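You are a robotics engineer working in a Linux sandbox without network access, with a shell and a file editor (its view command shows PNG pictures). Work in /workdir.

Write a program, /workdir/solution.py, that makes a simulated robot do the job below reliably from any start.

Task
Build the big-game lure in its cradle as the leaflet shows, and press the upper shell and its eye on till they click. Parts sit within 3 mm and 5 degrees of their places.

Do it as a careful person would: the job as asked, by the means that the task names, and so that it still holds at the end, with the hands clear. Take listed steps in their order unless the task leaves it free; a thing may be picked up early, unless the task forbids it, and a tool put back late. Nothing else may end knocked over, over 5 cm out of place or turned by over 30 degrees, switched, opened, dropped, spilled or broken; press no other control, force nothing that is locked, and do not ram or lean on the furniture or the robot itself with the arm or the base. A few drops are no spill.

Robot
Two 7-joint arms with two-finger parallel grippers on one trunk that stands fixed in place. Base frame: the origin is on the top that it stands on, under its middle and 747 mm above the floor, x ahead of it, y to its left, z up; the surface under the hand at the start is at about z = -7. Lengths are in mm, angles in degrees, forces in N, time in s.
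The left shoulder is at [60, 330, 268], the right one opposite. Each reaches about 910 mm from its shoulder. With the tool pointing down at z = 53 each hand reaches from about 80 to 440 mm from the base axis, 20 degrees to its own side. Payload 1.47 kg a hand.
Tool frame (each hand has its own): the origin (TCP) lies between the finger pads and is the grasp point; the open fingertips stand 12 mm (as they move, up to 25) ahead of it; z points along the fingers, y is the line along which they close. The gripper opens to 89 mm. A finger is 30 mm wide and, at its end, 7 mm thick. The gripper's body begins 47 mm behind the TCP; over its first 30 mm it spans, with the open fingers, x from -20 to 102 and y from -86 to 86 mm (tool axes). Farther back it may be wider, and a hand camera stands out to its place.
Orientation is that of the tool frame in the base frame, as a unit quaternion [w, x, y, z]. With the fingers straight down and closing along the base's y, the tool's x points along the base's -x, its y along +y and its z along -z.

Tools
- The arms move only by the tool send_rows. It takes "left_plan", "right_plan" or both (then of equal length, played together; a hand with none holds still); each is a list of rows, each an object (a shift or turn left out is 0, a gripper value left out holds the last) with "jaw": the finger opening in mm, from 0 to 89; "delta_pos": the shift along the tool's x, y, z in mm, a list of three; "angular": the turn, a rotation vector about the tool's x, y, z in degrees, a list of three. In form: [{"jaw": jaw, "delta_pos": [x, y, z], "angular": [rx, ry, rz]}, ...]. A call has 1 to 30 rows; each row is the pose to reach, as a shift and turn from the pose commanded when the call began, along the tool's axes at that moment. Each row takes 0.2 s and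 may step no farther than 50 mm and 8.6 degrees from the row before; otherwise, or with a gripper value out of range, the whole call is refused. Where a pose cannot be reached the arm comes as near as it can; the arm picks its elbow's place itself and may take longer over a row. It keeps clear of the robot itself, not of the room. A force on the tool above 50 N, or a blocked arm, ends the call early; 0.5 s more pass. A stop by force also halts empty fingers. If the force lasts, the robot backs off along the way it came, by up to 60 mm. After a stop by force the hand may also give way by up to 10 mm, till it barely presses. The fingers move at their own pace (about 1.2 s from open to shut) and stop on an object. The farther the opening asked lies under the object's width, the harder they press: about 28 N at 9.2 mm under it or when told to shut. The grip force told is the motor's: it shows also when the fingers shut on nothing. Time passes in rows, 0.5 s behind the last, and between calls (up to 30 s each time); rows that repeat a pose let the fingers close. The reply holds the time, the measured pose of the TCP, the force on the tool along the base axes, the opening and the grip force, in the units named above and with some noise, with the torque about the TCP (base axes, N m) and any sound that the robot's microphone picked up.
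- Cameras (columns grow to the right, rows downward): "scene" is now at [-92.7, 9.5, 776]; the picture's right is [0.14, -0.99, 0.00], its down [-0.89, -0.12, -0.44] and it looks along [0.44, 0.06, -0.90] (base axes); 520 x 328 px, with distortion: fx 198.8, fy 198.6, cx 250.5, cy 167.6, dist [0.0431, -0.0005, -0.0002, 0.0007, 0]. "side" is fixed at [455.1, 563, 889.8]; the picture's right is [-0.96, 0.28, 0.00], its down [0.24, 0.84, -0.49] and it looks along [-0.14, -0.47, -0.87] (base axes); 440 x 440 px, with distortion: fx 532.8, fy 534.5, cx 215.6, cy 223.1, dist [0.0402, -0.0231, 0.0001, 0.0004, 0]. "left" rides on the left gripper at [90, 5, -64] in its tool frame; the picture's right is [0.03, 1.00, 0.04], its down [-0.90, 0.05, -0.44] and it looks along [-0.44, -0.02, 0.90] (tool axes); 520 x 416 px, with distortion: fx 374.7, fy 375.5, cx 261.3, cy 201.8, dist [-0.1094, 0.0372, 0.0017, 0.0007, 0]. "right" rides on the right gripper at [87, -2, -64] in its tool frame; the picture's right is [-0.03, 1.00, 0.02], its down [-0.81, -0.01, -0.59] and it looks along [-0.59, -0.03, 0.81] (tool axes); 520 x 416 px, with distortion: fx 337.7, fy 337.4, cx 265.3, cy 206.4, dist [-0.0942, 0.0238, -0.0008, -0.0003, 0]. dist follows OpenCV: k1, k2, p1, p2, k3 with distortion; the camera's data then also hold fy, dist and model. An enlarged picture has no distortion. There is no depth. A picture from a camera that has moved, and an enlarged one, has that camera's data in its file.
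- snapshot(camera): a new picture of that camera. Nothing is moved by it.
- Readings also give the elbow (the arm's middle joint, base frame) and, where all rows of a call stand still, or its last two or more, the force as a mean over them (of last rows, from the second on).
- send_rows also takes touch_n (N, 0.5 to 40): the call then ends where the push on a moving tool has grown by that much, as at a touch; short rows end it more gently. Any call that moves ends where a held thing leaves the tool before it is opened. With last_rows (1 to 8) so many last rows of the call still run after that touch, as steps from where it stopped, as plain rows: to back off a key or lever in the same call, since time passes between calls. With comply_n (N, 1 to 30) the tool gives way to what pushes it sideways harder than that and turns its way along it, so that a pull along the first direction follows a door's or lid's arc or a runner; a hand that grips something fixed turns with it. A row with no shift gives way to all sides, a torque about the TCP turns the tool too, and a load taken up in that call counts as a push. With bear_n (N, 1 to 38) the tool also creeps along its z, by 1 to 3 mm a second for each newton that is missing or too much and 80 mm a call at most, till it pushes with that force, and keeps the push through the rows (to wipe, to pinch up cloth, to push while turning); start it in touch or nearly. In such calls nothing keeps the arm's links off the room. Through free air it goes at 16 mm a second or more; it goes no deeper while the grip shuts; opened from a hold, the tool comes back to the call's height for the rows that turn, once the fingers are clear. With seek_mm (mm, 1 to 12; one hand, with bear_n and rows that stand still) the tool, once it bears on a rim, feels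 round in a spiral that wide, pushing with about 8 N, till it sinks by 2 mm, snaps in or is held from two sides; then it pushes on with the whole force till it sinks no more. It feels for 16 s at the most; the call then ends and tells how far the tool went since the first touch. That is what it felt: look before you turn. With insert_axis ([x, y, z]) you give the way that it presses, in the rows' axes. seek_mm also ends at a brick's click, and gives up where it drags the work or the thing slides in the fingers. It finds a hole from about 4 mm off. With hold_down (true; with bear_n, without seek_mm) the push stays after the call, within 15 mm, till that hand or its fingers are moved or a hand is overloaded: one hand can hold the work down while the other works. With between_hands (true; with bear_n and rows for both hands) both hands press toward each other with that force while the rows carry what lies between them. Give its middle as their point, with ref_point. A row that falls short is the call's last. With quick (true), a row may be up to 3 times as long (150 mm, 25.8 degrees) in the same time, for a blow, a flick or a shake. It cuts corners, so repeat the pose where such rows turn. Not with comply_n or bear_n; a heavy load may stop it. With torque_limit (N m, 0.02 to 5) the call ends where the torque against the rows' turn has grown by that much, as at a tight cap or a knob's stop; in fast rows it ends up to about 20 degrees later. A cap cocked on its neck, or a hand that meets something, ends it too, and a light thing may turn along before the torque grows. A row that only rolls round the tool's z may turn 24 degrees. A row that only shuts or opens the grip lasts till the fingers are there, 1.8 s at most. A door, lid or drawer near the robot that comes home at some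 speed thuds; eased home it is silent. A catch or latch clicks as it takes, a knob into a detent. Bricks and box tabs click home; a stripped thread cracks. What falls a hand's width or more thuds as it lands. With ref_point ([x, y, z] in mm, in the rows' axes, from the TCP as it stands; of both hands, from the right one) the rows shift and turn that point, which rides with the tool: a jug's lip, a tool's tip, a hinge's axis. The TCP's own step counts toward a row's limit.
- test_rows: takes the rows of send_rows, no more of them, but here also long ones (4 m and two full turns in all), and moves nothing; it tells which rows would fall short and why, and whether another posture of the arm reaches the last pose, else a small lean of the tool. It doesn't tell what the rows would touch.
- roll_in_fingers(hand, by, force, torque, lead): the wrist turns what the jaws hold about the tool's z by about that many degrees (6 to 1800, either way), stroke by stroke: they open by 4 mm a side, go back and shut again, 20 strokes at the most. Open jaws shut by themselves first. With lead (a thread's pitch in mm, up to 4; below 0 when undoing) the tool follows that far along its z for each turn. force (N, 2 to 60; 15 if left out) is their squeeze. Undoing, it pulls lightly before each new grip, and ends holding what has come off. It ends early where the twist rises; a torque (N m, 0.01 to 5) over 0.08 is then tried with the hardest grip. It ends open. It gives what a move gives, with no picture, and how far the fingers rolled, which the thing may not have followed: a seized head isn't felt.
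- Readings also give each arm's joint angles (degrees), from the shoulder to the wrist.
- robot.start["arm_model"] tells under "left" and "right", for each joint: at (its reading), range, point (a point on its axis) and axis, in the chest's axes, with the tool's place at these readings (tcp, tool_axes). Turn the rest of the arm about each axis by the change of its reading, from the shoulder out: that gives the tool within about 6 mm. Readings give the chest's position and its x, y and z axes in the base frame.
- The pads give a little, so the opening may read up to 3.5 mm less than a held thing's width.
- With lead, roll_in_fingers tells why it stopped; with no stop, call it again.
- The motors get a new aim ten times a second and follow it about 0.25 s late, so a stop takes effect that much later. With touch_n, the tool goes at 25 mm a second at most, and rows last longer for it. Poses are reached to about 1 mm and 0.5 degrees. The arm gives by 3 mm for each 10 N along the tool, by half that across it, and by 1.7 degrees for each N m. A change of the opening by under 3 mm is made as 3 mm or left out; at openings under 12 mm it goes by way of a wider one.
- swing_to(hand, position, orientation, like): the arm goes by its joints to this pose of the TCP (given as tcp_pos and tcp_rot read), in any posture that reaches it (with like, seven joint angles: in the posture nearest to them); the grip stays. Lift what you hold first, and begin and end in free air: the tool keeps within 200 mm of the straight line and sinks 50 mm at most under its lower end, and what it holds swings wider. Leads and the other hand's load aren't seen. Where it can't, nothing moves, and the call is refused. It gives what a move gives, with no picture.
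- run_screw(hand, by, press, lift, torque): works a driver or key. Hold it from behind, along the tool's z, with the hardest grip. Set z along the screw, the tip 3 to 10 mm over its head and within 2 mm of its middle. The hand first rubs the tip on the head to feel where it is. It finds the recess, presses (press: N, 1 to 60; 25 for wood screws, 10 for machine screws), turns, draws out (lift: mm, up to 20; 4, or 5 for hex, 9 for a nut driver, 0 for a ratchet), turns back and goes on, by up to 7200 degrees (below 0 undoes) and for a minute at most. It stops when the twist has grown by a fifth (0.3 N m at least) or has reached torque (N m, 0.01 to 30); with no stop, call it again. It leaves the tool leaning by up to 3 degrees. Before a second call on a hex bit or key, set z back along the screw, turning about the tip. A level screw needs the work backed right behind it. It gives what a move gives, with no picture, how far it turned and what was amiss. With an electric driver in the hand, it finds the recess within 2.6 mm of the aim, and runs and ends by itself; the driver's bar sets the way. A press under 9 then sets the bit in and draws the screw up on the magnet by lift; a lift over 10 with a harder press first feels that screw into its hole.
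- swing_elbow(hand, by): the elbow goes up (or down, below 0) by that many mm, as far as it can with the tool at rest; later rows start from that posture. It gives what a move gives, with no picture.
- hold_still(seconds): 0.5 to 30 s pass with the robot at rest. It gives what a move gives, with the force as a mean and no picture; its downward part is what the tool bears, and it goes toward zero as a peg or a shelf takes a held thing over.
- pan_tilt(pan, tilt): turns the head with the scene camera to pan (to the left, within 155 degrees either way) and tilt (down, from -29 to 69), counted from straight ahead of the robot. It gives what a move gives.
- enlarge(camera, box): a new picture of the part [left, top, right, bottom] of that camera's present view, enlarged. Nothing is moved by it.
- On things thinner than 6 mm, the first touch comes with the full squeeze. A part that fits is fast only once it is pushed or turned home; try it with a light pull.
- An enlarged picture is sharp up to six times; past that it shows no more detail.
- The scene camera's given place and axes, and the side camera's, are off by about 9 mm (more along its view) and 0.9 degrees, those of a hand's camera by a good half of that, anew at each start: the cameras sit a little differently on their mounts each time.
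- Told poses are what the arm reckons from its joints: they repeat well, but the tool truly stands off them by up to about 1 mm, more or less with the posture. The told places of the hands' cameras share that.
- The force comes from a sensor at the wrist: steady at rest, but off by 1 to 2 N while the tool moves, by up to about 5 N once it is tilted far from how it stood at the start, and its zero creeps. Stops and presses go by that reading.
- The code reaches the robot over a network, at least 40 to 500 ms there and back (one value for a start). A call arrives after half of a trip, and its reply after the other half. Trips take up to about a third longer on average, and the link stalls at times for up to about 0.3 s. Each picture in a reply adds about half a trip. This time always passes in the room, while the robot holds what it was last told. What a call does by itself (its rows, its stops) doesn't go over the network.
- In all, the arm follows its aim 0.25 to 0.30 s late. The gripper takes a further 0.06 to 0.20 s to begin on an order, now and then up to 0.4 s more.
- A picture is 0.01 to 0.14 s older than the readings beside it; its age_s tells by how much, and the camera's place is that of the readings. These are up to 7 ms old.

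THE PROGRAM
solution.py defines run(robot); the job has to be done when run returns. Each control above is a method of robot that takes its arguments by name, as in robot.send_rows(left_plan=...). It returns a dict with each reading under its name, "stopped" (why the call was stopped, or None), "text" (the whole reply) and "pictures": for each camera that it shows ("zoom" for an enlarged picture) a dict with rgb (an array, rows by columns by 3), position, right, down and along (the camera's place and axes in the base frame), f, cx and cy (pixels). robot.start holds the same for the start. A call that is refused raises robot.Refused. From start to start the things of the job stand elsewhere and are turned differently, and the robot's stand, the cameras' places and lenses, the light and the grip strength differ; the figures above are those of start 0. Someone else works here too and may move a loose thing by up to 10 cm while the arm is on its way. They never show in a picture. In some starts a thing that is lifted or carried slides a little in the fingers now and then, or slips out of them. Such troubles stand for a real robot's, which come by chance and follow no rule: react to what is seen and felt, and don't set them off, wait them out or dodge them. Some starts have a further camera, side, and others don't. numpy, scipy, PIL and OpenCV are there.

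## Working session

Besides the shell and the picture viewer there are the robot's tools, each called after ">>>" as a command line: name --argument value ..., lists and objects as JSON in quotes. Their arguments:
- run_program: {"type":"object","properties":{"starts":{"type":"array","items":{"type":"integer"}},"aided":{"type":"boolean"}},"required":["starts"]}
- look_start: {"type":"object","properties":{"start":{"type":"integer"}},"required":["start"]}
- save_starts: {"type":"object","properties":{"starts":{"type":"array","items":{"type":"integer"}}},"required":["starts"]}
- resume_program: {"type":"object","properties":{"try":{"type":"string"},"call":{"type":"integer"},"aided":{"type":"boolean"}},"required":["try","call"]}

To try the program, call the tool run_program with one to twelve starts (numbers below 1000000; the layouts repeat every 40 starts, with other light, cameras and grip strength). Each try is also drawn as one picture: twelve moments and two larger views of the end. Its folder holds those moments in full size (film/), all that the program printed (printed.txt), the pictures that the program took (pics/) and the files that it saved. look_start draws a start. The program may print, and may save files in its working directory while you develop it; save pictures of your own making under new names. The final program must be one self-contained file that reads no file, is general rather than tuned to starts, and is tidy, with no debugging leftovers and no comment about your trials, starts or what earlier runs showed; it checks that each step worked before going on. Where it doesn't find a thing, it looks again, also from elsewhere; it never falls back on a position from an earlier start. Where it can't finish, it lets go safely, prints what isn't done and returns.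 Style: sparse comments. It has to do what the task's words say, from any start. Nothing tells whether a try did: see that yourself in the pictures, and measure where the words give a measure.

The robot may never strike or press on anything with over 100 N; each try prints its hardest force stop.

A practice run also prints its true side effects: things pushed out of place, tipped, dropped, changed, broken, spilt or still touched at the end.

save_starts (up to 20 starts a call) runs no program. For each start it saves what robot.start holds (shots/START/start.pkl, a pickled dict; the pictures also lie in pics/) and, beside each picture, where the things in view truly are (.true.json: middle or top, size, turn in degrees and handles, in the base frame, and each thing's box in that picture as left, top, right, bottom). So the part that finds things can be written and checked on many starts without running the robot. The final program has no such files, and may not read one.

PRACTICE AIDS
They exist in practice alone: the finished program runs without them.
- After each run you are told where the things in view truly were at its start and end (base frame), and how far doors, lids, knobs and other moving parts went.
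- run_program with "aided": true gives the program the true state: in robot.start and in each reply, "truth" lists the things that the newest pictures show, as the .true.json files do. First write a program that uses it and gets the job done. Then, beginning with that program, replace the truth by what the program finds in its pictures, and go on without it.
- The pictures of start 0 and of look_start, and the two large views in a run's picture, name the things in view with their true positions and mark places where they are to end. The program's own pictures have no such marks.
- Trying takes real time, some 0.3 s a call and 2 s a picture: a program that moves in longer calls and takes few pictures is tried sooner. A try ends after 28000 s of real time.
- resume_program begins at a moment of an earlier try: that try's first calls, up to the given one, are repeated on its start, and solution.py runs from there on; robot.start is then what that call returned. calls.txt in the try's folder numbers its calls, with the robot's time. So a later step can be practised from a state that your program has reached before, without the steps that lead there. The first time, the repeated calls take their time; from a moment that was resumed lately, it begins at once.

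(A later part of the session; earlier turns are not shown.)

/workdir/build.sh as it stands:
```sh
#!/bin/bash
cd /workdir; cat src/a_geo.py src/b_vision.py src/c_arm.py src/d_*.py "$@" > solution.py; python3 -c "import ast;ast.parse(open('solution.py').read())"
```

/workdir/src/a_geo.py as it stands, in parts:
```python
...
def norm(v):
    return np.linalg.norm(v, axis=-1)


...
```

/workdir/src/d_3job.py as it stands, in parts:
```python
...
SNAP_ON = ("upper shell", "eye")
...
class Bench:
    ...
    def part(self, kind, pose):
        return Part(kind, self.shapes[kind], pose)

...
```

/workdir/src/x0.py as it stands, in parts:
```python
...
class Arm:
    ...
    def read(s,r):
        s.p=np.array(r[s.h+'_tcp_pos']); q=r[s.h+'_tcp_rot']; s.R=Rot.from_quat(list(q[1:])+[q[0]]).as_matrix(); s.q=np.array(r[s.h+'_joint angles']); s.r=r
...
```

```bash
cd /workdir && cat src/c_arm.py src/d_1room.py src/d_2grips.py
```

```text
# ---------------------------------------------------------------- arms

class Trouble(Exception):
    """A step did not work."""


FINGER_TINT = (1.05, 1.0, 0.85)
Posture = namedtuple("Posture", "elbow wrist twist bend roll")


def enlarged(robot, camera, lens, pose, points, tiles):
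    """Pictures, tiles by tiles, that cover the points as far as the camera at this pose sees them."""
    height, width = lens["rgb"].shape[:2]
    size = np.array([width, height], float)
    local = apply(inv(pose), points)
    local = np.c_[np.clip(local[:, :2] / np.maximum(local[:, 2:], 1), -1.3, 1.3), np.ones(len(local))]
    matrix = np.array([[lens["f"], 0, lens["cx"]], [0, lens.get("fy", lens["f"]), lens["cy"]], [0, 0, 1]])
    pixels = cv2.projectPoints(local, np.zeros(3), np.zeros(3), matrix, lens.get("dist"))[0][:, 0]
    low, high = np.clip(pixels.min(0), 0, size), np.clip(pixels.max(0), 0, size)
    tile = size * np.clip(((high - low) / size).max() / (0.92 * tiles + 0.08), 1 / 6, 1)
    counts = np.maximum(np.ceil(((high - low) / tile - 0.08) / 0.92 - 0.01), 1).astype(int)
    pictures = []
    for cell in product(*map(range, counts)):
        middle = np.clip((low + high) / 2 + (cell - (counts - 1) / 2) * 0.92 * tile, tile / 2, size - tile / 2)
        box = np.r_[middle - tile / 2, middle + tile / 2].round(2).tolist()
        pictures.append(robot.enlarge(camera=camera, box=box)["pictures"]["zoom"])
    return pictures


class Arm:
    def __init__(self, robot, side):
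        self.robot, self.side = robot, side
        model = robot.start["arm_model"][side]
        self.shoulder = np.add(robot.start["chest position"], model["point"][0])
        self.sense = np.sign(model["axis"][0][2])
        self.note(robot.start)
        self.lens = robot.start["pictures"].get(side) or robot.snapshot(camera=side)["pictures"][side]
        self.mount = inv(self.pose) @ camera_pose(self.lens)
        self.mount_error = np.eye(4)
        pads = grid((-8, 0, 8), (-self.opening / 2, self.opening / 2), (-10, -5, 0, 5))
        grey = np.median(View([self.lens]).colours(apply(self.pose, pads)), axis=0) / FINGER_TINT + 1
        self.balance = np.clip(grey[1] / grey, 0.8, 1.25)

    def note(self, reply):
        w, x, y, z = reply[self.side + "_tcp_rot"]
        self.pose = shift(*reply[self.side + "_tcp_pos"])
        self.pose[:3, :3] = Rotation.from_quat([x, y, z, w]).as_matrix()
        self.joints = np.array(reply[self.side + "_joint angles"], float)
        self.elbow = np.array(reply[self.side + "_elbow"], float)
        self.opening = reply[self.side + "_opening"]
        self.force = np.array(reply[self.side + "_ft_force"], float)
        log(reply=reply)
        return reply

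    def bearing(self, pose):
        return heading(pose[:3, 3] - self.shoulder)

    def posture(self, pose):
        """Elbow and wrist from the shoulder, forearm twist, wrist bend and tool roll, with the elbow up."""
        z = pose[:3, 2]
        flange = pose[:3, 3] - 247 * z - self.shoulder
        forearm = unit(flange * [1, 1, 0])
        for _ in range(4):
            offset = unit(forearm - (forearm @ z) * z)
            wrist = flange - 76 * offset
            span, out = norm(wrist), unit(wrist * [1, 1, 0])
            slope = (np.arcsin(wrist[2] / span) - np.radians(12.75)
                     - np.arccos(np.clip((span ** 2 + 351 ** 2 - 298 ** 2) / (702 * span), -1, 1)))
            forearm = np.cos(slope) * out + np.sin(slope) * UP
        under = np.sin(slope) * out - np.cos(slope) * UP
        twist = np.degrees(np.arctan2(z[1] * out[0] - z[0] * out[1], z @ under))
        return Posture(wrist - 342.5 * forearm - 77.5 * under, wrist, twist, angle_between(forearm, z),
                       heading(offset @ pose[:3, :2]))

    def strain(self, pose, walls):
        """About 0 for an easy pose; from about 20 on it is likely out of reach or too near a wall."""
        elbow, wrist, twist, bend, roll = self.posture(pose)
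        links = np.array([self.shoulder + elbow, self.shoulder + wrist, apply(pose, [0, 0, -247])])
        excess = [(175 - norm(wrist)) / 12, (norm(wrist) - 590) / 12, (25 - bend) / 8, (bend - 115) / 10,
                  (abs(roll) - 150) / 6, (abs(twist) - 100) / 20, (100 + (links @ walls[:, :3].T + walls[:, 3]).max()) / 8]
        return float((np.maximum(excess, 0) ** 2).sum() + (roll / 250) ** 2)

    def aimed(self, target, distance, yaw, lean):
        """The tool pose whose camera has the target in the middle of its picture."""
        tool = facing_down(yaw, lean)
        return shift(*(target - apply(tool @ self.mount, [0, 0, distance]))) @ tool

    def rows(self, start, poses, jaw=None):
        rows, spin = [], np.zeros(3)
        for pose in poses:
            step = inv(start) @ pose
            short = rotvec(step)
            spin = min(short, short - 360 * unit(short), key=lambda way: norm(way - spin))
            rows.append({"delta_pos": step[:3, 3].tolist(), "angular": spin.tolist()})
            if jaw is not None:
                rows[-1]["jaw"] = float(np.clip(jaw, 0, 89))
        return {self.side + "_plan": rows}

    def can_follow(self, poses):
        try:
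            text = self.robot.test_rows(**self.rows(self.pose, poses))["text"]
            log('TEST', len(poses), text[:200], when="fall short" in text)
            return "fall short" not in text
        except self.robot.Refused:
            log('REFUSED test')
            return False

    def follow(self, poses, step=40.0, jaw=None, **options):
        """Moves straight from pose to pose, by at most step a row. Only a touch that was asked for may stop it."""
        start, dense = self.pose, []
        for a, b in zip([start] + poses, poses):
            travel, spin = b[:3, 3] - a[:3, 3], rotvec(inv(a) @ b)
            count = int(max(norm(travel) / step, norm(spin) / 8.3)) + 1
            dense += [shift(*(travel * k / count)) @ a @ turn(*(spin * k / count)) for k in range(1, count + 1)]
        dense.append(dense[-1])
        for first in range(0, len(dense), 21):
            part = dense[first:first + 21]
            reply = self.note(self.robot.send_rows(**self.rows(start, part, jaw), **options))
            start = part[-1]
            if reply["stopped"]:
                break
        if not options and (reply["stopped"] or norm((self.pose - poses[-1])[:3, 3]) > 12):
            raise Trouble(f"the {self.side} arm did not arrive ({reply['stopped'] or 'out of reach'})")
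        return reply

    def settle(self, pose, tolerance):
        for _ in range(3):
            if norm((self.pose - pose)[:3, 3]) < tolerance or self.follow([pose], 2, touch_n=6)["stopped"]:
                return

    def bear(self, force):
        return self.note(self.robot.send_rows(**self.rows(np.eye(4), [np.eye(4)] * 10), bear_n=force))

    def set_jaw(self, opening):
        return self.note(self.robot.send_rows(**self.rows(np.eye(4), [np.eye(4)], opening)))

    def swing(self, pose):
        """Goes to the pose by the joints, into the elbow-up posture; tells whether it could."""
        x, y, z, w = Rotation.from_matrix(pose[:3, :3]).as_quat().tolist()
        _, wrist, twist, bend, roll = self.posture(pose)
        like = np.array([heading(wrist), -25, 0, 140, twist, bend, -roll])
        like[::2] *= self.sense
        try:
            self.note(self.robot.swing_to(hand=self.side, position=pose[:3, 3].tolist(), orientation=[w, x, y, z],
                                          like=like.tolist()))
        except self.robot.Refused:
            log('swing refused')
            return False
        log('swung', like.round(), self.joints.round(), when=np.abs(like - self.joints)[::2].max() > 25)
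        return norm((self.pose - pose)[:3, 3]) < 12

    def elbow_drift(self):
        return abs((self.elbow - self.shoulder) @ unit(np.cross(UP, self.posture(self.pose).wrist)))

    def look(self, points, tiles=1):
        camera = self.pose @ self.mount @ self.mount_error
        view = View(enlarged(self.robot, self.side, self.lens, camera, points, tiles), self.mount_error, self.balance)
        self.pose = view.tool = view.told @ inv(self.mount)
        view.blockers = [(Solid(grid(*box)), view.tool) for box in finger_boxes(self.opening)]
        return view



# ---------------------------------------------------------------- the room

class Room:
    """The leaflet and the walls, and ways for the hands that keep off them."""
    FRONT = np.array([-0.89, 0, 0.45])
    STAND = Solid(np.r_[grid((-3, 195), (-230, 230), [0]), grid([132], (-230, 230), [270])])

    def __init__(self, view, table):
        self.leaflet = self.find_leaflet(view, table)
        self.walls = self.find_walls(view, table)

    @staticmethod
    def find_leaflet(view, table):
        """Pose of the middle of the leaflet's lower edge, with x pointing behind it."""
        edges = []
        xs, ys = np.arange(-130, 130, 4.0), np.arange(-560, 480, 10.0)
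        for yaw in range(-34, 35, 2):
            frame = shift(500, 0, table) @ turn(z=yaw)
            paper = view.colours(apply(frame, grid(xs, ys, [0])))[:, [0, 2]].min(1).reshape(len(xs), len(ys)).clip(0)
            rise = np.clip(np.log((paper[2:] + 10) / (paper[:-2] + 10)), 0, 0.6)
            score = cv2.blur(rise, (45, 1), borderType=cv2.BORDER_CONSTANT)
            i, j = np.unravel_index(cv2.blur(score, (5, 1)).argmax(), score.shape)
            edges.append((score[i, j], frame @ shift(xs[i + 1], ys[j])))
        return max(edges, key=lambda entry: entry[0])[1]

    @staticmethod
    def find_walls(view, table):
        """Planes along the far and the left edge of the mat, facing out."""
        flat, points = view.plan(np.array([300, 0, table]), 1000, 6.0)
        hue = (flat[..., 1].clip(0) + 5) / (flat[..., 0].clip(0) + 5) * view.frames(points)
        mat = grown(grown(hue > np.percentile(hue[120:-120, 120:-120], 85) / 1.14, -4), 4)
        corners = cv2.boxPoints(cv2.minAreaRect(points[mat][:, :2].astype(np.float32)))
        normals = unit(corners - np.roll(corners, 1, axis=0))
        normals = normals[normals.argmax(0)]
        return np.c_[normals, np.zeros(2), -(corners @ normals.T).max(0)]

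    def leaflet_gap(self, pose, load=NOTHING):
        points = apply(inv(self.leaflet) @ pose, np.r_[HAND_CORNERS, load])
        return np.max([points @ self.FRONT, points[:, 2] - 265, np.abs(points[:, 1]) - 225], axis=0).min()

    def cost(self, arm, pose, load=NOTHING):
        return arm.strain(pose, self.walls) + max(0, (22 - self.leaflet_gap(pose, load)) / 4) ** 2

    def route(self, arm, start, goal, load=NOTHING):
        """Poses from start to goal that keep the wrist in its range and clear of the arm's column and the leaflet."""
        yaws = [tool_yaw(pose) for pose in (start, goal)]
        tilts = [rotvec(inv(facing_down(yaw)) @ pose) for yaw, pose in zip(yaws, (start, goal))]
        first, last = arm.posture(start), arm.posture(goal)
        spin = last.roll - first.roll + heading(last.wrist) - heading(first.wrist)
        if start is arm.pose:
            spin += 360 * round((first.roll + arm.sense * arm.joints[6]) / 360)
        spin += wrap(yaws[1] - yaws[0] - spin)
        floor = min(lowest(start, load), lowest(goal, load))
        radius = min(max(norm((pose[:3, 3] - arm.shoulder)[:2]) for pose in (start, goal)) + abs(spin), 250)
        count = int(np.clip(max(norm((goal - start)[:3, 3]) / 60, abs(spin) / 30), 1, 9))
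        poses = []
        for share in np.arange(1, count) / count:
            spot = start[:3, 3] + share * (goal - start)[:3, 3]
            out = (spot - arm.shoulder) * [1, 1, 0]
            pose = shift(*(spot + unit(out) * max(0, radius - norm(out))))
            pose = pose @ facing_down(yaws[0] + share * spin) @ turn(*(tilts[0] + share * (tilts[1] - tilts[0])))
            pose = shift(z=max(0, floor - lowest(pose, load))) @ pose
            poses.append(shift(*(self.leaflet[:3, :3] @ self.FRONT * max(0, 30 - self.leaflet_gap(pose, load)))) @ pose)
        return poses + [goal]


# ---------------------------------------------------------------- grips

Grip = namedtuple("Grip", "cost tool")
Plan = namedtuple("Plan", "cost arm part grip tool goal")


def grip_width(kind, scale):
    widths = {"lower shell": 55.5, "upper shell": 55.5, "lip": 2.76, "eye": 14.4}
    return scale * (widths.get(kind) or 2 * CYLINDERS[kind][0])


def pinch(x, z, yaw, lean, offset, width):
    """Tool pose in a part's frame, with the fingers' lowest corner at height z and their tips offset from x."""
    corner = 15.5 * abs(np.sin(np.radians(lean)))
    return shift(x, 0, z + corner) @ turn(z=yaw) @ shift(offset) @ facing_down(0, lean) @ shift(z=-tip_reach(width))


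def upright_grips(kind, scale):
    """Ways to hold a part so that it can be set down or into its place."""
    leans, offsets = (0, -10, 10, -20, 20, -30, 30, 45), [0]
    if "shell" in kind:
        heights = (-11, -8, -5.5) if kind == "lower shell" else (1.5, 3.5, 5.5)
        spots = [(abs(x - 15) / 12 + k, x * scale, z, yaw)
                 for x in (15, 0, 30, -15, -30) for k, z in enumerate(heights) for yaw in (0, 180)]
        leans = (0, -10, 10, -20, 20, 30, 42)
    elif kind == "lip":
        spots = [(abs(x - 28) / 8, x * scale, 2.5, yaw) for x in (22, 28, 36, 44) for yaw in (0, 180)]
    else:
        yaws = range(-180, 180, 15) if kind == "hanger" else [0]
        spots = [(abs(yaw) / 180 + (abs(yaw) > 95), 0, 0.5 if kind == "eye" else 2 - SHELL_FLOOR * scale, yaw) for yaw in yaws]
        offsets = (0, -6, 6, -11, 11)
    grips = []
    for (cost, x, z, yaw), lean, offset in product(spots, leans, offsets):
        short = max(0, 15.5 * abs(np.sin(np.radians(lean))) - offset * np.tan(np.radians(lean)))
        if kind == "lower shell":
            z = max(z - short, 1.5 - SHELL_HEIGHT * scale)
        if len(offsets) == 1 or short < 3 and abs(offset) < 14 * np.cos(np.radians(lean)):
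            grips.append(Grip(cost + abs(lean) / 10 + abs(offset) / 8, pinch(x, z, yaw, lean, offset, grip_width(kind, scale))))
    return grips


def righting_grips(kind, scale):
    """Ways to hold a cylinder that lies with its x axis down so that a quarter turn stands it up."""
    radius = CYLINDERS[kind][0] * scale
    grips = []
    for slant, yaw in ((30, 180), (35, 180), (40, 180), (45, 180), (55, 0), (60, 0)):
        tips = radius - 1 - 15.5 * np.cos(np.radians(slant))
        grips.append(Grip(abs(slant - 37) / 8, pinch(tips, 1.5, yaw, -slant if yaw else slant, 0, 2 * radius)))
    return grips


def likenesses(part):
    """Poses of the part that are as good as its own."""
    if part.kind in CYLINDERS and part.lying:
        poses = []
        for axis in (part.pose[:3, 2], -part.pose[:3, 2]):
            pose, across = shift(*part.centre), unit(np.cross(UP, axis))
            pose[:3, :3] = np.c_[np.cross(across, axis), across, axis]
            poses.append(pose @ shift(*-part.shape.centre))
        return poses
    return round_about(part.pose) if part.kind in ROUND else [part.pose]


def round_about(pose, step=10):
    return [pose @ turn(z=yaw) for yaw in range(0, 360, step)]
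```

```bash
cd /workdir && cat src/d_3job.py src/dev.py off/lib.py off/t_plan.py
```

```text
# ---------------------------------------------------------------- the job

Step = namedtuple("Step", "name kind place entry")
# entry: how far above its place a part first meets what guides it
STEPS = ([Step("lower shell", "lower shell", np.eye(4), 10.0)]
         + [Step(f"{kind} at {x} mm", kind, shift(x, y, SHELL_FLOOR) @ turn(z=yaw), 8.2 if kind == "hanger" else 10.2)
            for kind, x, y, yaw in SOCKETS]
         + [Step("lip", "lip", LIP_SLOT @ shift(-8.3), 13.6), Step("upper shell", "upper shell", np.eye(4), 13.6),
            Step("eye", "eye", shift(*STUD, SHELL_HEIGHT), 4.0)])
SNAP_ON = ("upper shell", "eye")
FREE_SPOTS = [(x, -54) for x in (-110, -70, -25, 115)] + [(x, 38) for x in (-110, -70, 110)]
CARRY_HEIGHT = 76.0


def around(centre, radius):
    return circle(radius, *centre, 12)


def rescaled(pose, view, scale):
    """Where a part of nominal size would look as one of that scale does at the pose."""
    return shift(*((pose[:3, 3] - view.eye) * (1 / scale - 1))) @ pose


def levelled(pose):
    return shift(*pose[:3, 3]) @ turn(z=heading(pose[:3, 0]))


class Bench:
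    """What is known of the work place, and the arms' moves and looks in it. One arm works at a time."""

    def __init__(self, robot):
        self.robot = robot
        self.left, self.right = self.arms = Arm(robot, "left"), Arm(robot, "right")
        self.arm = self.room = self.cradle = self.lure = self.held = None
        self.scale, self.shapes, self.table = 1.0, make_shapes(1.0), -5.0
        self.loose, self.built, self.ground, self.tables = [], [], NOTHING, {}

    # what stands where

    def place_of(self, step):
        return shift(*((self.scale - 1) * step.place[:3, 3])) @ step.place

    def part(self, kind, pose):
        return Part(kind, self.shapes[kind], pose)

    def fixed_parts(self):
        built = [self.part(step.kind, self.lure @ self.place_of(step)) for step in self.built]
        return [self.part("cradle", self.cradle)] + built

    def load(self):
        """Points of the held part, in the tool frame."""
        return self.held.cloud()[::7] if self.held else NOTHING

    def raised(self, pose, load=NOTHING):
        return shift(z=max(0, self.table + CARRY_HEIGHT - lowest(pose, load))) @ pose

    # moving

    def park(self, arm):
        pose = shift(z=max(0, 315 - arm.pose[2, 3])) @ shift(*arm.pose[:3, 3]) @ facing_down(tool_yaw(arm.pose))
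        out = (pose[:3, 3] - arm.shoulder) * [1, 1, 0]
        pose[:3, 3] += unit(out) * (np.clip(norm(out), 270, 500) - norm(out))
        pose[0, 3] = min(pose[0, 3], 380)
        bearing = 0.0 if arm is self.left else -25.0
        if self.room:
            self.move(pose)
            away = arm.bearing(self.cradle) + (70 if arm is self.left else -85)
            bearing = max(bearing, away) if arm is self.left else min(bearing, away)
        else:
            arm.follow([pose])
        pose = shift(*arm.shoulder[:2]) @ turn(z=bearing) @ shift(250, 0, 295) @ facing_down(0)
        if not arm.swing(pose):
            arm.follow([pose])

    def use(self, arm):
        if self.arm not in (None, arm):
            self.park(self.arm)
        self.arm = arm
        if arm in self.tables:
            lift = shift(z=self.tables[arm] - self.table)
            self.table, self.cradle, self.lure = self.tables[arm], lift @ self.cradle, lift @ self.lure

    def straighten(self, drift):
        arm = self.arm
        if arm.elbow_drift() > drift and self.room.cost(arm, arm.pose, self.load()) < 3:
            arm.swing(arm.pose)

    def try_move(self, goal, jaw=None):
        route = self.room.route(self.arm, self.arm.pose, goal, self.load())
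        possible = self.arm.can_follow(route)
        if possible:
            self.arm.follow(route, 25 if self.held else 40, jaw)
        return possible

    def move(self, goal, jaw=None):
        if not self.try_move(goal, jaw):
            self.straighten(10)
            if not self.try_move(goal, jaw):
                raise Trouble(f"the {self.arm.side} arm finds no way")

    # looking

    def look(self, points, tiles=1):
        view = self.arm.look(points, tiles)
        view.blockers.append((Room.STAND, self.room.leaflet))
        return view

    def look_from(self, points, distance, yaws, lean=0.0, tiles=1):
        """Goes to a pose that has the camera about at that distance, lean and one of the yaws, and looks."""
        options = []
        for yaw, more_yaw, more_lean, farther in product(yaws, (0, -20, 20, -50, 50), (0, -12, 12, 24), (0, -30, 50)):
            pose = self.arm.aimed(points.mean(0), distance + farther, yaw + more_yaw, lean + more_lean)
            pose = self.raised(pose, self.load())
            liking = abs(more_yaw) / 15 + abs(more_lean) / 10 + abs(farther) / 40
            options.append((liking + self.room.cost(self.arm, pose, self.load()), pose))
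        options.sort(key=lambda option: option[0])
        for _, pose in options[:4] + options[4:60:7]:
            if self.try_move(pose, None if self.held or distance < 185 else 89):
                self.straighten(70)
                return self.look(points, tiles)
        raise Trouble(f"the {self.arm.side} arm finds no place to look from")

    def scene_view(self, points):
        lens = self.robot.snapshot(camera="scene")["pictures"]["scene"]
        return View(enlarged(self.robot, "scene", lens, camera_pose(lens), points, 2))

    def find_cradle(self):
        shape = self.shapes["cradle"]
        for pan, y in ((0, 0), (-20, -250), (20, 250)):
            self.robot.pan_tilt(pan=pan, tilt=60)
            view = self.scene_view(grid((40, 640), (y - 450, y + 420), [0]))
            middle, poses = shift(250, y - 50, self.table + CRADLE_HEIGHT), []
            for size in (0.93, 0.965, 1, 1.035, 1.07):
                turned = [rescaled(middle, view, size) @ turn(z=yaw) for yaw in range(0, 360, 2)]
                poses += match(shape, turned, view, 240, 2.2, keep=2)
            pose, share = best_fit(shape, poses, [view], [20, 20, 20, 0.7, 0.7, 3], reaches=(8, 6, 4, 3, 2, 1.5))
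            log('scene', share, view=view)
            if share > 0.6:
                self.cradle = shift(*view.on_level(pose[:3, 3] - view.eye, middle[2, 3])) @ turn(z=heading(pose[:3, 0]))
                self.room = Room(self.scene_view(around([300, 0, 0], 1100)), self.table)
                log('room', self.room.leaflet, self.room.walls.ravel())
                return
        raise Trouble("the cradle is not to be seen")

    def calibrate(self, arm):
        """Finds the hand camera's true place, the cradle and the lure's size from several views of the cradle."""
        self.use(arm)
        shape, sightings, first = self.shapes["cradle"], [], self.cradle
        for roll, lean, distance in ((0, 5, 280), (60, -12, 200), (135, 20, 400), (115, -10, 200), (-70, 30, 190),
                                     (-130, -5, 330), (-30, 0, 240), (30, 20, 350), (90, 5, 260), (-90, 5, 230)):
            try:
                view = self.look_from(apply(self.cradle, grid((-135, 135), (-50, 50), [0])), distance,
                                      [arm.bearing(self.cradle) + roll], lean)
            except Trouble:
                continue
            poses = [rescaled(self.cradle, view, size) @ turn(z=yaw)
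                     for size in (1, 0.94, 0.97, 1.03, 1.06) for yaw in (-2, -1, 0, 1, 2)]
            pose, share = best_fit(shape, match(shape, poses, view, 45, 1.2), [view], [10, 10, 10, 0.7, 0.7, 3],
                                   reaches=(4, 3, 2, 1.2, 0.8, 0.6))
            log('cal', roll, share, when=share < 0.85)
            if share < 0.55 or len(sightings) > 2 and angle_between(pose[:3, 3] - view.eye, self.cradle[:3, 3] - view.eye) > 1.5:
                self.find_work()
                sightings = []
                continue
            sightings.append((view, pose))
            error, self.cradle, size, slack = solve_mount(shape, sightings, 0.001 if self.tables else 0.05)
            if len(sightings) == 6:
                break
        if len(sightings) < 4 or slack > 1.5:
            raise Trouble(f"the {arm.side} camera's views of the cradle disagree")
        log('calibrated', error, self.cradle, 270 * size * self.scale, slack)
        if not self.tables and norm((self.cradle - first)[:2, 3]) < 40:
            self.room.leaflet = shift(*(self.cradle - first)[:3, 3]) @ self.room.leaflet
        arm.mount_error = error
        self.scale *= size
        self.shapes = make_shapes(self.scale)
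        self.table = self.tables[arm] = self.cradle[2, 3] - CRADLE_HEIGHT * self.scale
        self.lure = self.cradle @ shift(z=SHELL_HEIGHT * self.scale)

    def topmost(self):
        """The cradle or shell that the next part goes onto."""
        return [part for part in self.fixed_parts() if part.shape.radius > 60][-1]

    def shift_work(self, pose):
        change = pose @ inv(self.topmost().pose)
        if not self.built or norm((change @ self.cradle - self.cradle)[:3, 3]) > 4:
            self.cradle = change @ self.cradle
        if self.lure is not None:
            self.lure = change @ self.lure

    def find_work(self):
        """Looks for the cradle with what is built in it, which is not where it was."""
        top = self.topmost()
        for roll in (0, 70, -70):
            view = self.look_from(around(top.centre, 230), 380, [self.arm.bearing(top.pose) + roll], 10, 2)
            held = [self.part(self.held.kind, view.tool @ self.held.pose)] if self.held else []
            poses = [found for size in ((1,) if self.tables else (1, 0.94, 0.97, 1.03, 1.06)) for found in match(
                top.shape, round_about(rescaled(top.pose, view, size), 2), view, 160, 1.8, keep=2)]
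            pose, share = best_fit(top.shape, poses, [view], [10, 10, 5, 0.3, 0.3, 3], reaches=(4, 3, 2, 1, 0.6),
                                   blockers=solids_of(held, True))
            log('find_work', share, view=view)
            if share > 0.55:
                spot = view.on_level(pose[:3, 3] - view.eye, top.pose[2, 3])
                return self.shift_work(shift(*spot) @ turn(z=heading(pose[:3, 0])))
        raise Trouble(f"the {top.kind} is not to be seen")

    def sight_work(self, view, others=()):
        """Corrects the lure's pose by the view; tells whether it was there."""
        top = self.topmost()
        inside = [part for part in self.fixed_parts() if part.shape.radius < 60 and top.kind == "lower shell"]
        blockers = solids_of([*inside, *others], True)
        poses = [top.pose] + match(top.shape, [top.pose @ turn(z=yaw) for yaw in (0, -1, 1)], view, 6, 0.7, 1, blockers)
        pose, share = best_fit(top.shape, poses, [view], [2, 2, 1, 0.2, 0.2, 1], blockers=blockers)
        log('work', share, inv(top.pose) @ pose, view=view, parts=[top, *inside, *others], scale=self.scale)
        if share > 0.5:
            self.shift_work(levelled(pose))
        return share > 0.5

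    def survey(self, spot, yaw):
        """Brings the list of loose parts up to date around the spot."""
        self.use(min(self.arms, key=lambda arm: norm(arm.shoulder[:2] - spot) - 250 * (arm is self.arm)))
        view = self.look_from(around([*spot, self.table], 260), 380, [yaw], tiles=3)
        for part in list(self.loose):
            blockers = solids_of([other for other in self.loose if other is not part])
            if view.shows(part.cloud()[::9], blockers).mean() > 0.8 and relocate(part, [view], blockers)[1] < 0.4:
                self.loose.remove(part)
        log('survey', spot, yaw, view=view, scale=self.scale, table=self.table, side=self.arm.side, leaflet=self.room.leaflet)
        return view

    def lacking(self, kinds):
        todo = [step.kind for step in STEPS[len(self.built):]]
        return [kind for kind in kinds if todo.count(kind) > sum(part.kind == kind for part in self.loose)]

    def search(self, kinds, near=None, looks=12):
        """Looks, from one place after another, till the parts of these kinds that are still needed are found."""
        x, y = self.cradle[:2, 3]
        side = 1 if "shell" in kinds[0] else -1
        beside = (x + 10, y + 275 * side)
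        spots = [(beside, 0), (beside, 75), (beside, -75), ((x, y), 0), ((x + 100, y + 380 * side), 0),
                 ((x - 70, y + 400 * side), 0), ((x - 70, y), 60), ((x, y - 275 * side), 0), ((x + 130, y + 150 * side), 0)]
        if near is not None:
            spots = [(near[:2], 0), spots[0], (near[:2], 90), (near[:2], -90)] + spots[1:]
        for count, (spot, yaw) in enumerate(spots[:looks]):
            if not self.lacking(kinds) or count > 1 and len(kinds) == 1 and any(p.kind in kinds for p in self.loose):
                return
            try:
                view = self.survey(np.array(spot), yaw)
            except Trouble:
                continue
            if side == 1:
                found = [find_shell(kind, self.shapes[kind], view, self.table + 7) for kind in self.lacking(kinds)]
                self.loose += [part for part, share in found if share > 0.6]
            else:
                self.loose += find_fittings(self.shapes, view, self.table + 6, self.loose + self.fixed_parts())
            ground = raised_ground(view, self.table, self.loose)
            self.ground = np.r_[self.ground[~view.shows(self.ground)], ground]
            log('loose', [(p.kind[:3] + 'L' * p.lying.item(), *p.centre.round().astype(int).tolist()) for p in self.loose])


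class Job(Bench):
    # planning

    def obstacles(self, part):
        """Points of the other parts, and of the surfaces that the fingertips may come close to."""
        slab = grid(np.arange(-135, 136, 5), np.arange(-71, 55, 5), (0, -7, -14)) * self.scale
        fixed = self.fixed_parts()
        others = [other for other in self.loose if other is not part] + [p for p in fixed if "shell" not in p.kind]
        surfaces = [self.ground, apply(self.cradle, slab)] + [p.cloud() for p in fixed if "shell" in p.kind]
        return np.concatenate([other.cloud() for other in others]), np.concatenate(surfaces)

    def gap(self, pose, opening, obstacles):
        things, surfaces = (hand_gap(pose, opening, points) for points in obstacles)
        table = apply(pose, np.concatenate([grid(*box) for box in hand_boxes(opening)]))[:, 2].min() - self.table
        return min(things, surfaces + 3.5, table + 3.5)

    def pose_cost(self, arm, pose, width, obstacles, load):
        gap = self.gap(pose, width + 6, obstacles)
        reach = max(self.room.cost(arm, pose), self.room.cost(arm, self.raised(pose, load)))
        return reach + min(max(0, (5 - gap) / 1.2) ** 2, 100) + 30 * (gap < 0)

    def plans(self, arms, parts, step, near=None):
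        """Ways to bring one of the parts to its place, or to stand it up first; the easiest come first."""
        options, ready, width = [], [], grip_width(step.kind, self.scale)
        obstacles = {part: self.obstacles(part) for part in parts}
        for arm, part in product(arms, parts):
< truncated lines 288-338 >
...pose = pose
        for other in near:
            if other in self.loose and len(views) > 1 and other.shape.radius < 60:
                pose, share = relocate(other, views, solids_of([part] + [rest for rest in near if rest is not other]))
                if share > 0.6:
                    other.pose = pose

    def take(self, step):
        """Grips a part for the step and lifts it."""
        parts = [part for part in self.loose if part.kind == step.kind]
        if not parts:
            raise Trouble(f"no {step.kind} is to be seen")
        plan, above = self.choose(self.arms, parts, step)
        arm, part, large = plan.arm, plan.part, "shell" in step.kind
        radius, tiles = (125, 2) if large else (part.shape.radius + 28, 1)
        yaws = [tool_yaw(above) + side * 80 for side in (-1, 1)]
        aside = self.look_from(around(part.centre, radius), 260 if large else 180, yaws, tiles=tiles)
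        self.examine(part, [aside])
        for _ in range(3):
            self.move(above, self.widest_opening(plan.tool, part))
            self.examine(part, [aside, self.look(around(part.centre, radius), tiles)])
            plan, above = self.choose([arm], [part], step, plan.tool)
            if norm(rotvec(inv(arm.pose) @ above)) < 25:
                break
        opening = self.widest_opening(plan.tool, part)
        way_in = shift(*(32 * unit(UP - plan.tool[2, 1] * plan.tool[:3, 1]))) @ plan.tool
        self.move(above, opening)
        arm.follow([way_in])
        if arm.follow([plan.tool], 3, touch_n=6)["stopped"] and norm((arm.pose - plan.tool)[:3, 3]) > 3:
            self.loose.remove(part)
            raise Trouble(f"the fingers met something above the {part.kind}", part.centre)
        arm.settle(plan.tool, 0.5)
        arm.set_jaw(0)
        width = grip_width(part.kind, self.scale)
        self.loose.remove(part)
        log('gripped', arm.opening, width, 'from', opening, 'off', inv(plan.tool) @ arm.pose, arm.force)
        if not width - 5.5 < arm.opening < width + 3:
            arm.set_jaw(opening)
            raise Trouble(f"the fingers missed the {part.kind}", part.centre)
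        self.held = self.part(part.kind, inv(arm.pose) @ plan.tool @ inv(plan.grip))
        self.held.pose[1, 3] = inv(plan.grip)[1, 3]
        self.taken = arm.pose, opening
        arm.follow([way_in, above], 12)
        return plan

    # putting

    def sight_held(self, view):
        """Corrects the held part's pose in the hand by the view."""
        held = self.held
        pose, axes = view.tool @ held.pose, view.tool[:3, :3]
        poses = [pose] + match(held.shape, [pose], view, 10, 0.5)
        tight, share = best_fit(held.shape, poses, [view], [2, 1, 0.03, 0.7, 2, 3], axes=facing_down(tool_yaw(view.tool))[:3, :3])
        free, share2 = fit(held.shape, tight, [view], [5, 5, 5, 0.7, 2, 3], axes=axes)
        log('held', share, share2, 'tight', axes.T @ (apply(tight, held.shape.centre) - apply(pose, held.shape.centre)), axes.T @ rotvec(tight @ inv(pose)), 'free', axes.T @ (apply(free, held.shape.centre) - apply(pose, held.shape.centre)), 'open', self.arm.opening)
        if held.shape.radius > 60:
            tight, share = free, share2
        if share < 0.45:
            log('lost', view=view, parts=[self.part(held.kind, pose)], scale=self.scale)
            raise Trouble(f"the {held.kind} is not in the hand as it should be", pose[:3, 3])
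        held.pose = inv(view.tool) @ tight
        return self.part(held.kind, tight)

    def sight(self, place):
        """Looks at the held part and its place together; gives the tool pose that puts the one on the other."""
        reach = self.held.shape.radius + 4
        points = np.r_[apply(self.arm.pose, around(self.held.centre, reach)), around((self.lure @ place)[:3, 3], reach + 25)]
        view = self.look(points, 2 if reach > 60 else 1)
        found = self.sight_work(view, [self.sight_held(view)])
        return self.lure @ place @ inv(self.held.pose) if found else None

    def hover(self, place):
        """Carries the held part over its place, a shell beside it since it would hide it."""
        for _ in range(3):
            above = self.raised(self.lure @ place @ inv(self.held.pose), self.load())
            poses = [above @ shift(y=y) for y in ((-65, 65) if "shell" in self.held.kind else [0])]
            poses.sort(key=lambda pose: self.room.cost(self.arm, pose, self.load()) + norm((pose - self.arm.pose)[:3, 3]) / 200)
            if not any(self.try_move(pose) for pose in poses):
                self.move(poses[0])
            tool = self.sight(place)
            if tool is not None:
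                return tool
            self.find_work()
        raise Trouble("the lure is not where it was")

    def lower(self, tool):
        """Lowers the hand to a little under the pose, till it touches; gives the height that is left."""
        reply = self.arm.follow([shift(z=-4) @ tool], 1.5, touch_n=5)
        log('lowered', bool(reply['stopped']), inv(tool) @ self.arm.pose, self.arm.force)
        return self.arm.pose[2, 3] - tool[2, 3]

    def release(self, opening=None):
        part = self.part(self.held.kind, self.arm.pose @ self.held.pose)
        self.arm.set_jaw(opening or self.widest_opening(self.arm.pose, part))
        self.held = None
        self.arm.follow([shift(z=18) @ self.arm.pose, shift(z=18) @ self.raised(self.arm.pose)], 10)
        return part

    def insert(self, step, goal):
        arm, place, entry = self.arm, inv(self.lure) @ goal, step.entry * self.scale
        tool = self.hover(place)
        self.move(self.raised(tool, self.load()))
        for attempt, miss in enumerate(((0, 0), (0, 0), (1, 0), (-1, 0), (0, 0.7), (0, -0.7), (2, 0), (-2, 0))):
            arm.follow([shift(z=entry + 5) @ tool], 5, **({} if attempt else {"touch_n": 6}))
            if "shell" not in step.kind and attempt < 2:
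                tool = self.sight(place)
                if tool is None:
                    raise Trouble("the lure is not where it was")
            aim = shift(*(facing_down(tool_yaw(tool))[:3, :2] @ miss)) @ tool
            arm.settle(shift(z=entry + 3) @ aim, 0.25)
            if self.lower(aim) < (3.0 if step.kind in SNAP_ON else 1.8):
                return self.release()
        raise Trouble(f"the {step.name} does not go in")

    def stand_up(self, goal):
        tool = goal @ inv(self.held.pose)
        self.move(self.raised(tool, self.load()))
        self.sight_held(self.look(apply(self.arm.pose, around(self.held.centre, 30))))
        tool = goal @ inv(self.held.pose)
        self.arm.follow([shift(z=6) @ tool], 5, touch_n=6)
        self.lower(tool)
        self.loose.append(self.release())

    def press(self, step):
        arm = self.arm
        arm.set_jaw(0)
        top = (*STUD, 24.4) if step.kind == "eye" else (0, 2, SHELL_HEIGHT)
        spot = shift(*apply(self.lure, np.multiply(top, self.scale))) @ shift(z=tip_reach(0))
        tool = min((spot @ facing_down(tool_yaw(arm.pose) + yaw) for yaw in (0, 30, -30, 60, -60)), key=lambda pose: round(self.room.cost(arm, pose)))
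        self.move(shift(z=15) @ self.raised(tool))
        arm.follow([shift(z=8) @ tool], 5, touch_n=6)
        self.lower(tool)
        for force in (20, 38, 38):
            reply = arm.bear(force)
            log('press', force, inv(tool) @ arm.pose, arm.force, reply['text'][:900].replace('\n', ' ; '))
        arm.follow([shift(z=25) @ self.raised(tool)], 10)

    def check(self, step):
        """Raises Trouble unless the part is seen to sit in its place."""
        part = self.part(step.kind, self.lure @ self.place_of(step))
        large = "shell" in step.kind
        points = around(part.centre, part.shape.radius + 25)
        view = self.look_from(points, 260, [heading(self.lure[:3, 0]) + 90 * k for k in (-1, 1)], tiles=2) if large else self.look(points)
        if not large:
            self.sight_work(view, [part])
        want = self.lure @ self.place_of(step)
        pose, share = fit(part.shape, want, [view], [0.5, 0.5, 2, 2, 2, 3], (3, 2, 1.5, 1, 0.6, 0.4), blockers=solids_of([p for p in self.fixed_parts() if p.shape.radius < 60]))
        log('CHECK', step.name, share, inv(want) @ pose, view=view, parts=[part], scale=self.scale)
        if step.kind == "lower shell":
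            self.lure = levelled(pose)

    def build(self):
        for arm in self.arms:
            self.park(arm)
        self.find_cradle()
        self.calibrate(self.right)
        self.search(["weight", "rattle", "hanger", "lip", "eye"], looks=3)
        self.calibrate(self.left)
        self.search(["lower shell", "upper shell"], looks=3)
        for step in STEPS:
            near = None
            for attempt in range(4):
                try:
                    if near is not None or not any(part.kind == step.kind for part in self.loose):
                        self.search([step.kind], near)
                    plan = self.take(step)
                    if plan.part.lying:
                        self.stand_up(plan.goal)
                        continue
                    self.insert(step, plan.goal)
                    if step.kind in SNAP_ON:
                        self.press(step)
                    self.check(step)
                    self.built.append(step)
                    break
                except Trouble as trouble:
                    print('TROUBLE', trouble.args[0])
                    if self.held or len(trouble.args) < 2:
                        return
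                    near = trouble.args[1]
                    self.arm.follow([self.raised(self.arm.pose)], 10)
            else:
                return
        self.use(None)
        print('done')


def run(robot):
    Job(robot).build()

import pickle as _pk, time as _time, builtins as _b, os as _os, zlib as _z
np.set_printoptions(suppress=True, precision=2, linewidth=200)
DUMP, SEEN, _T = [], [], [0.0]
OFFLINE = 'OFFLINE' in globals()
_LOG = None if OFFLINE else open('log.txt', 'w')
def P(pose): return '[%.2f %.2f %.2f|%.1f %.1f %.1f]' % (*pose[:3, 3], *Rotation.from_matrix(pose[:3, :3]).as_euler('xyz', degrees=True))
def log(*a, when=True, reply=None, seen=None, view=None, **kw):
    if reply is not None:
        _T[0] = reply['t']
        extra = {k: v for k, v in reply.items() if v is not None and not k.startswith(('left_', 'right_', 'chest', 'head')) and k not in ('t', 'text', 'pictures', 'truth', 'arm_model')}
        if not extra: return
        a = ('REPLY', extra)
    if seen is not None:
        if seen[0]: seen[0].merit, seen[0].contrast, seen[0].colour = seen[1], seen[2:], np.ones(3); SEEN.append(seen[0])
        return
    if view is not None:
        if OFFLINE: return
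        DUMP.append(dict(tag=a[0], t=_T[0], jpg=cv2.imencode('.jpg', np.clip(view.rgb[..., ::-1] + 0.5, 0, 255).astype(np.uint8), [1, 97, cv2.IMWRITE_JPEG_SAMPLING_FACTOR, cv2.IMWRITE_JPEG_SAMPLING_FACTOR_444])[1],
                     state={k: v for k, v in view.__dict__.items() if k not in ('rgb', 'blockers')}, blockers=[(s.corners, p) for s, p in view.blockers],
                     **{k: [(p.kind, p.pose) for p in v] if k == 'parts' else v for k, v in kw.items()}))
        a = ('  view', len(DUMP) - 1) + a
    if when:
        _b.print('%.0f' % _T[0], *[P(x) if getattr(x, 'shape', 0) == (4, 4) else '%.2f' % x if isinstance(x, (float, np.floating)) else x for x in a], file=_LOG, flush=True)
def T(robot, name): return [t for t in robot.start['truth'] if name in t['name']]
if not OFFLINE:
    _run = run
    def print(*a): _b.print(*a); log('PRINT', *a)
    def run(robot):
        try: _run(robot)
        finally: _pk.dump(DUMP, open('dump.pkl', 'wb'))
import sys, pickle, json, glob, time
sys.path.insert(0, '/workdir')
import numpy as np, cv2
from mont import mont
src = ''.join(open(f).read() for f in ['/workdir/src/a_geo.py', '/workdir/src/b_vision.py', '/workdir/src/c_arm.py'] + sorted(glob.glob('/workdir/src/d_*.py')) + ['/workdir/src/dev.py'])
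OFFLINE = True
open('/tmp/_all.py', 'w').write(src)
exec(compile(src, '/tmp/_all.py', 'exec'))
np.set_printoptions(suppress=True, precision=2, linewidth=200)
def undump(d):
    v = View.__new__(View); v.__dict__.update(d['state']); v.rgb = np.ascontiguousarray((d['rgb'] if 'rgb' in d else cv2.imdecode(d['jpg'], 1)[..., ::-1]).astype(np.float32))
    v.blockers = [(Solid(c), p) for c, p in d['blockers']]
    return v
def load(run):
    return pickle.load(open(glob.glob(f'/workdir/runs/{run}*/dump.pkl')[0], 'rb'))
def bgr(rgb, gain=None):
    if gain is None: gain = 1.0
    return np.ascontiguousarray(np.clip(rgb[..., ::-1] * gain, 0, 255).astype(np.uint8))
def draw(im, view, shape, pose, colour=(0, 0, 255), k=1):
    rows = shape.seen_marks(pose, view)
    for p in view.project(apply(pose, rows[:, :3])):
        cv2.circle(im, tuple(np.round((p * k + (k - 1) / 2) * 16).astype(int)), 10, colour, -1, cv2.LINE_AA, 4)
def truth(start):
    return json.load(open(f'/workdir/shots/{start % 40}/pics/000_scene.true.json'))
exec(open('/workdir/off/lib.py').read())
NAMES = {'brass weight': 'weight', 'lure rattle': 'rattle', 'hook hanger': 'hanger', 'diving lip': 'lip', 'lure eye': 'eye', 'lower lure shell': 'lower shell', 'upper lure shell': 'upper shell'}
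class R: pass
for s in map(int, sys.argv[1:]):
    r = R(); r.start = pickle.load(open(f'shots/{s}/start.pkl', 'rb')); j = Job(r); TT = truth(s)['things']
    c = [t for t in TT if 'cradle' in t['name']][0]; j.scale = c['size'][0] / 270; j.shapes = make_shapes(j.scale); j.table = c['foot_top_z'][0]
    j.cradle = shift(*c['centre'][:2], j.table + 20 * j.scale) @ turn(z=c['yaw']) @ shift(0, 8.6 * j.scale); j.lure = j.cradle @ shift(z=17 * j.scale)
    j.room = Room(View([r.start['pictures']['scene']]), j.table)
    for t in TT:
        if 'leaflet' in t['name']: j.room.leaflet = shift(*t['centre'][:2], j.table) @ turn(z=t['yaw'] + 90) @ shift(-96)
        if 'board' in t['name']: j.ground = np.r_[j.ground, apply(shift(*t['centre'][:2], j.table + 9) @ turn(z=t['yaw']), grid(np.arange(-t['size'][0] / 2, t['size'][0] / 2, 3), np.arange(-t['size'][1] / 2, t['size'][1] / 2, 3), [0]))]
        if t['name'] in NAMES:
            k = NAMES[t['name']]; sh = j.shapes[k]; rest = turn(z=t['yaw']) @ (turn(x=90) if t['tilt'] > 60 else np.eye(4))
            p = j.part(k, shift(*t['centre']) @ rest @ shift(*-(sh.cloud.min(0) + sh.cloud.max(0)) / 2))
            p.pose[2, 3] += (j.table + 9 if 'shell' in k else t['foot_top_z'][0]) - p.cloud()[:, 2].min(); j.loose.append(p)
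    o = []; t0 = time.time(); j.arm = j.left
    for step in STEPS:
        p = next(j.plans(j.arms, [p for p in j.loose if p.kind == step.kind], step)); j.arm = p.arm
        o.append(f"{step.kind[:2]}{'L' if p.part.lying else ''}{p.arm.side[0].upper()}{p.cost:.0f}" + (f"/{angle_between(p.tool[:3, 2], -UP):.0f}" if p.tool[2, 2] > -0.999 else ''))
        j.loose.remove(p.part); j.built.append(step)
    print(s, *o, '%.0fs' % (time.time() - t0), flush=True)
```

```bash
cd /workdir && sed -n 278,345p src/d_3job.py
```

```text
    def pose_cost(self, arm, pose, width, obstacles, load):
        gap = self.gap(pose, width + 6, obstacles)
        reach = max(self.room.cost(arm, pose), self.room.cost(arm, self.raised(pose, load)))
        return reach + min(max(0, (5 - gap) / 1.2) ** 2, 100) + 30 * (gap < 0)

    def plans(self, arms, parts, step, near=None):
        """Ways to bring one of the parts to its place, or to stand it up first; the easiest come first."""
        options, ready, width = [], [], grip_width(step.kind, self.scale)
        obstacles = {part: self.obstacles(part) for part in parts}
        for arm, part in product(arms, parts):
            for grip in (righting_grips if part.lying else upright_grips)(step.kind, self.scale):
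                options.append((grip.cost + 4 * (arm is not self.arm) * (step.kind not in SNAP_ON), arm, part, grip.tool))
        for floor, arm, part, grip in sorted(options, key=lambda option: option[0]):
            while ready and ready[0].cost <= floor + 1:
                yield ready.pop(0)
            goals = likenesses(self.part(step.kind, self.lure @ self.place_of(step)))
            if part.lying:
                goals = [goal for spot in FREE_SPOTS for goal in round_about(self.cradle @ shift(*np.multiply(spot, self.scale)), 30)]
            load = apply(inv(grip), part.shape.cloud[::7])
            there, here = ([points[norm(points[:, :2] - spot[:2]) < radius] for points in obstacles[part]]
                           for spot, radius in ((goals[0][:3, 3], 400 if part.lying else 130), (part.centre, 170)))
            put, goal = min(((self.pose_cost(arm, goal @ grip, width, there, load), goal) for goal in goals), key=lambda entry: entry[0])
            picks = [(self.pose_cost(arm, pose @ grip, width, here, load)
                      + (0 if near is None else min(3, norm(rotvec(inv(near) @ pose @ grip)) / 12)), pose) for pose in likenesses(part)]
            for k in range(min(3, len(picks))):
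                cost, pose = min(picks[k * len(picks) // min(3, len(picks)):][:max(1, len(picks) // 3)], key=lambda entry: entry[0])
                ready.append(Plan(floor + cost + put, arm, part, grip, pose @ grip, goal))
            ready.sort(key=lambda plan: plan.cost)
        yield from ready

    def choose(self, arms, parts, step, near=None):
        for plan in islice(self.plans(arms, parts, step, near), 24):
            if plan.cost > 70:
                log('plan cost', plan.cost)
                break
            self.use(plan.arm)
            load = apply(inv(plan.grip), plan.part.shape.cloud[::7])
            above, across = self.raised(plan.tool, load), self.raised(plan.goal @ plan.grip, load)
            way = self.room.route(plan.arm, plan.arm.pose, above) + [plan.tool, above]
            if plan.arm.can_follow(way + self.room.route(plan.arm, above, across, load) + [plan.goal @ plan.grip]):
                log('plan', step.name, plan.arm.side, plan.cost, 'tool', plan.tool, 'grip', plan.grip, 'put', plan.goal @ plan.grip)
                return plan, above
        raise Trouble(f"no way to take the {step.kind}")

    def widest_opening(self, pose, part):
        width, obstacles = grip_width(part.kind, self.scale), self.obstacles(part)
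        least = min(4.0, self.gap(pose, width + 6, obstacles) - 0.3)
        return next(width + more for more in (16, 12, 9, 6) if self.gap(pose, width + more, obstacles) >= least)

    # taking

    def examine(self, part, views):
        """Measures the part and its neighbours in close views."""
        near = [other for other in self.loose + self.fixed_parts()[1:] if other is not part
                and norm(other.centre - part.centre) < 40 + part.shape.radius + other.shape.radius]
        pose, share = relocate(part, views, solids_of(near))
        log('examine', part.kind, share, pose, 'moved', apply(pose, part.shape.centre) - part.centre, 'foot', apply(pose, part.shape.cloud)[:, 2].min() - self.table, view=views[-1], parts=[part, *near], scale=self.scale)
        if share < 0.5:
            self.loose.remove(part)
            raise Trouble(f"the {part.kind} is not where it was", part.centre)
        part.pose = pose
        for other in near:
            if other in self.loose and len(views) > 1 and other.shape.radius < 60:
                pose, share = relocate(other, views, solids_of([part] + [rest for rest in near if rest is not other]))
                if share > 0.6:
                    other.pose = pose

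    def take(self, step):
```

View /workdir/start0/pics/000_scene.png

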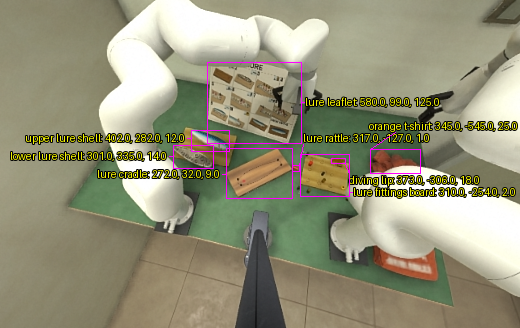

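```bash
cd /workdir && python3 - <<'E'
import re
p='src/d_3job.py'; s=open(p).read()
s=s.replace("""            for grip in (righting_grips if part.lying else upright_grips)(step.kind, self.scale):
                options.append((grip.cost + 4 * (arm is not self.arm) * (step.kind not in SNAP_ON), arm, part, grip.tool))
""","""            for grip in (righting_grips if part.lying else upright_grips)(step.kind, self.scale):
                options.append((grip.cost + 6 * (arm is not self.arm_for(part.centre)), arm, part, grip.tool))
""")
s=s.replace("""        self.use(min(self.arms, key=lambda arm: norm(arm.shoulder[:2] - spot) - 250 * (arm is self.arm)))
""","""        self.use(self.arm_for(spot))
""")
s=s.replace("""    def use(self, arm):
""","""    def arm_for(self, spot):
        return min(self.arms, key=lambda arm: norm(arm.shoulder[:2] - spot[:2]) - 60 * (arm is self.arm))

    def use(self, arm):
""")
open(p,'w').write(s)
E
./build.sh src/dev.py; (timeout 550 python3 off/t_plan.py $(seq 0 19) > /tmp/p1.txt 2>&1 & timeout 550 python3 off/t_plan.py $(seq 20 39) > /tmp/p2.txt 2>&1; wait); cat /tmp/p1.txt /tmp/p2.txt
```

```text
0 loL2 weR1/10 weR1/10 weR5/20 raR0 raLR17/45 haR0 haR1 haR1 liR1/10 upL0 eyR2/10 5s
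1 loL0 weR0 weR1/10 weLL11/55 raR0 raR0 haR0 haR2 haR3 liR1 upR9/10 eyR1 5s
2 loL7/20 weR0 weR1 weR2/10 raR1/10 raR3/20 haR1 haL8 haR4/20 liR2/10 upL1 eyR4/30 8s
3 loL0 weR1 weR1 weR3/20 raR1/10 raR4/30 haR0 haR2 haR5/20 liR1/10 upL2/10 eyR4/30 5s
4 loL2/10 weR1 weR0 weR0 raR2 raR0 haR0 haR2 haR2/10 liR0 upL0 eyR1 2s
5 loL0 weR1/10 weR2/10 weR4/30 raR4/20 raR4/30 haR0 haR2 haR3/10 liR1 upL0 eyR4/30 8s
6 loL5/20 weR1 weR2/10 weR3/20 raR0 raR0 haR0 haR2 haR0 liR1/10 upL1 eyR1/10 4s
7 loL1/10 weR0 weR0 weR0 raR0 raR0 haR0 haR2 haR2 liR1 upL1 eyR1 1s
8 loL8/20 weR0 weR0 weR3/10 raR0 raR0 haR1 haR3 haR2/10 liR2 upL1 eyR1/10 3s
9 loL2/10 weR0 weR2/10 weR3/10 raR0 raR0 haR1 haR2 haR3 liR1/10 upL2/10 eyR1 3s
10 loL0 weR0 weR0 weR4/30 raR0 raR0 haR0 haR2 haR1 liR0 upL2/10 eyR1/10 3s
Traceback (most recent call last):
  File "/workdir/off/t_plan.py", line 18, in <module>
    p = next(j.plans(j.arms, [p for p in j.loose if p.kind == step.kind], step)); j.arm = p.arm
StopIteration
20 loL7/20 weR0 weR1 weLL11/55 raR0 raR0 haR0 haR2 haR1 liR1/10 upL3/10 eyR1 3s
Traceback (most recent call last):
  File "/workdir/off/t_plan.py", line 18, in <module>
    p = next(j.plans(j.arms, [p for p in j.loose if p.kind == step.kind], step)); j.arm = p.arm
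StopIteration
```

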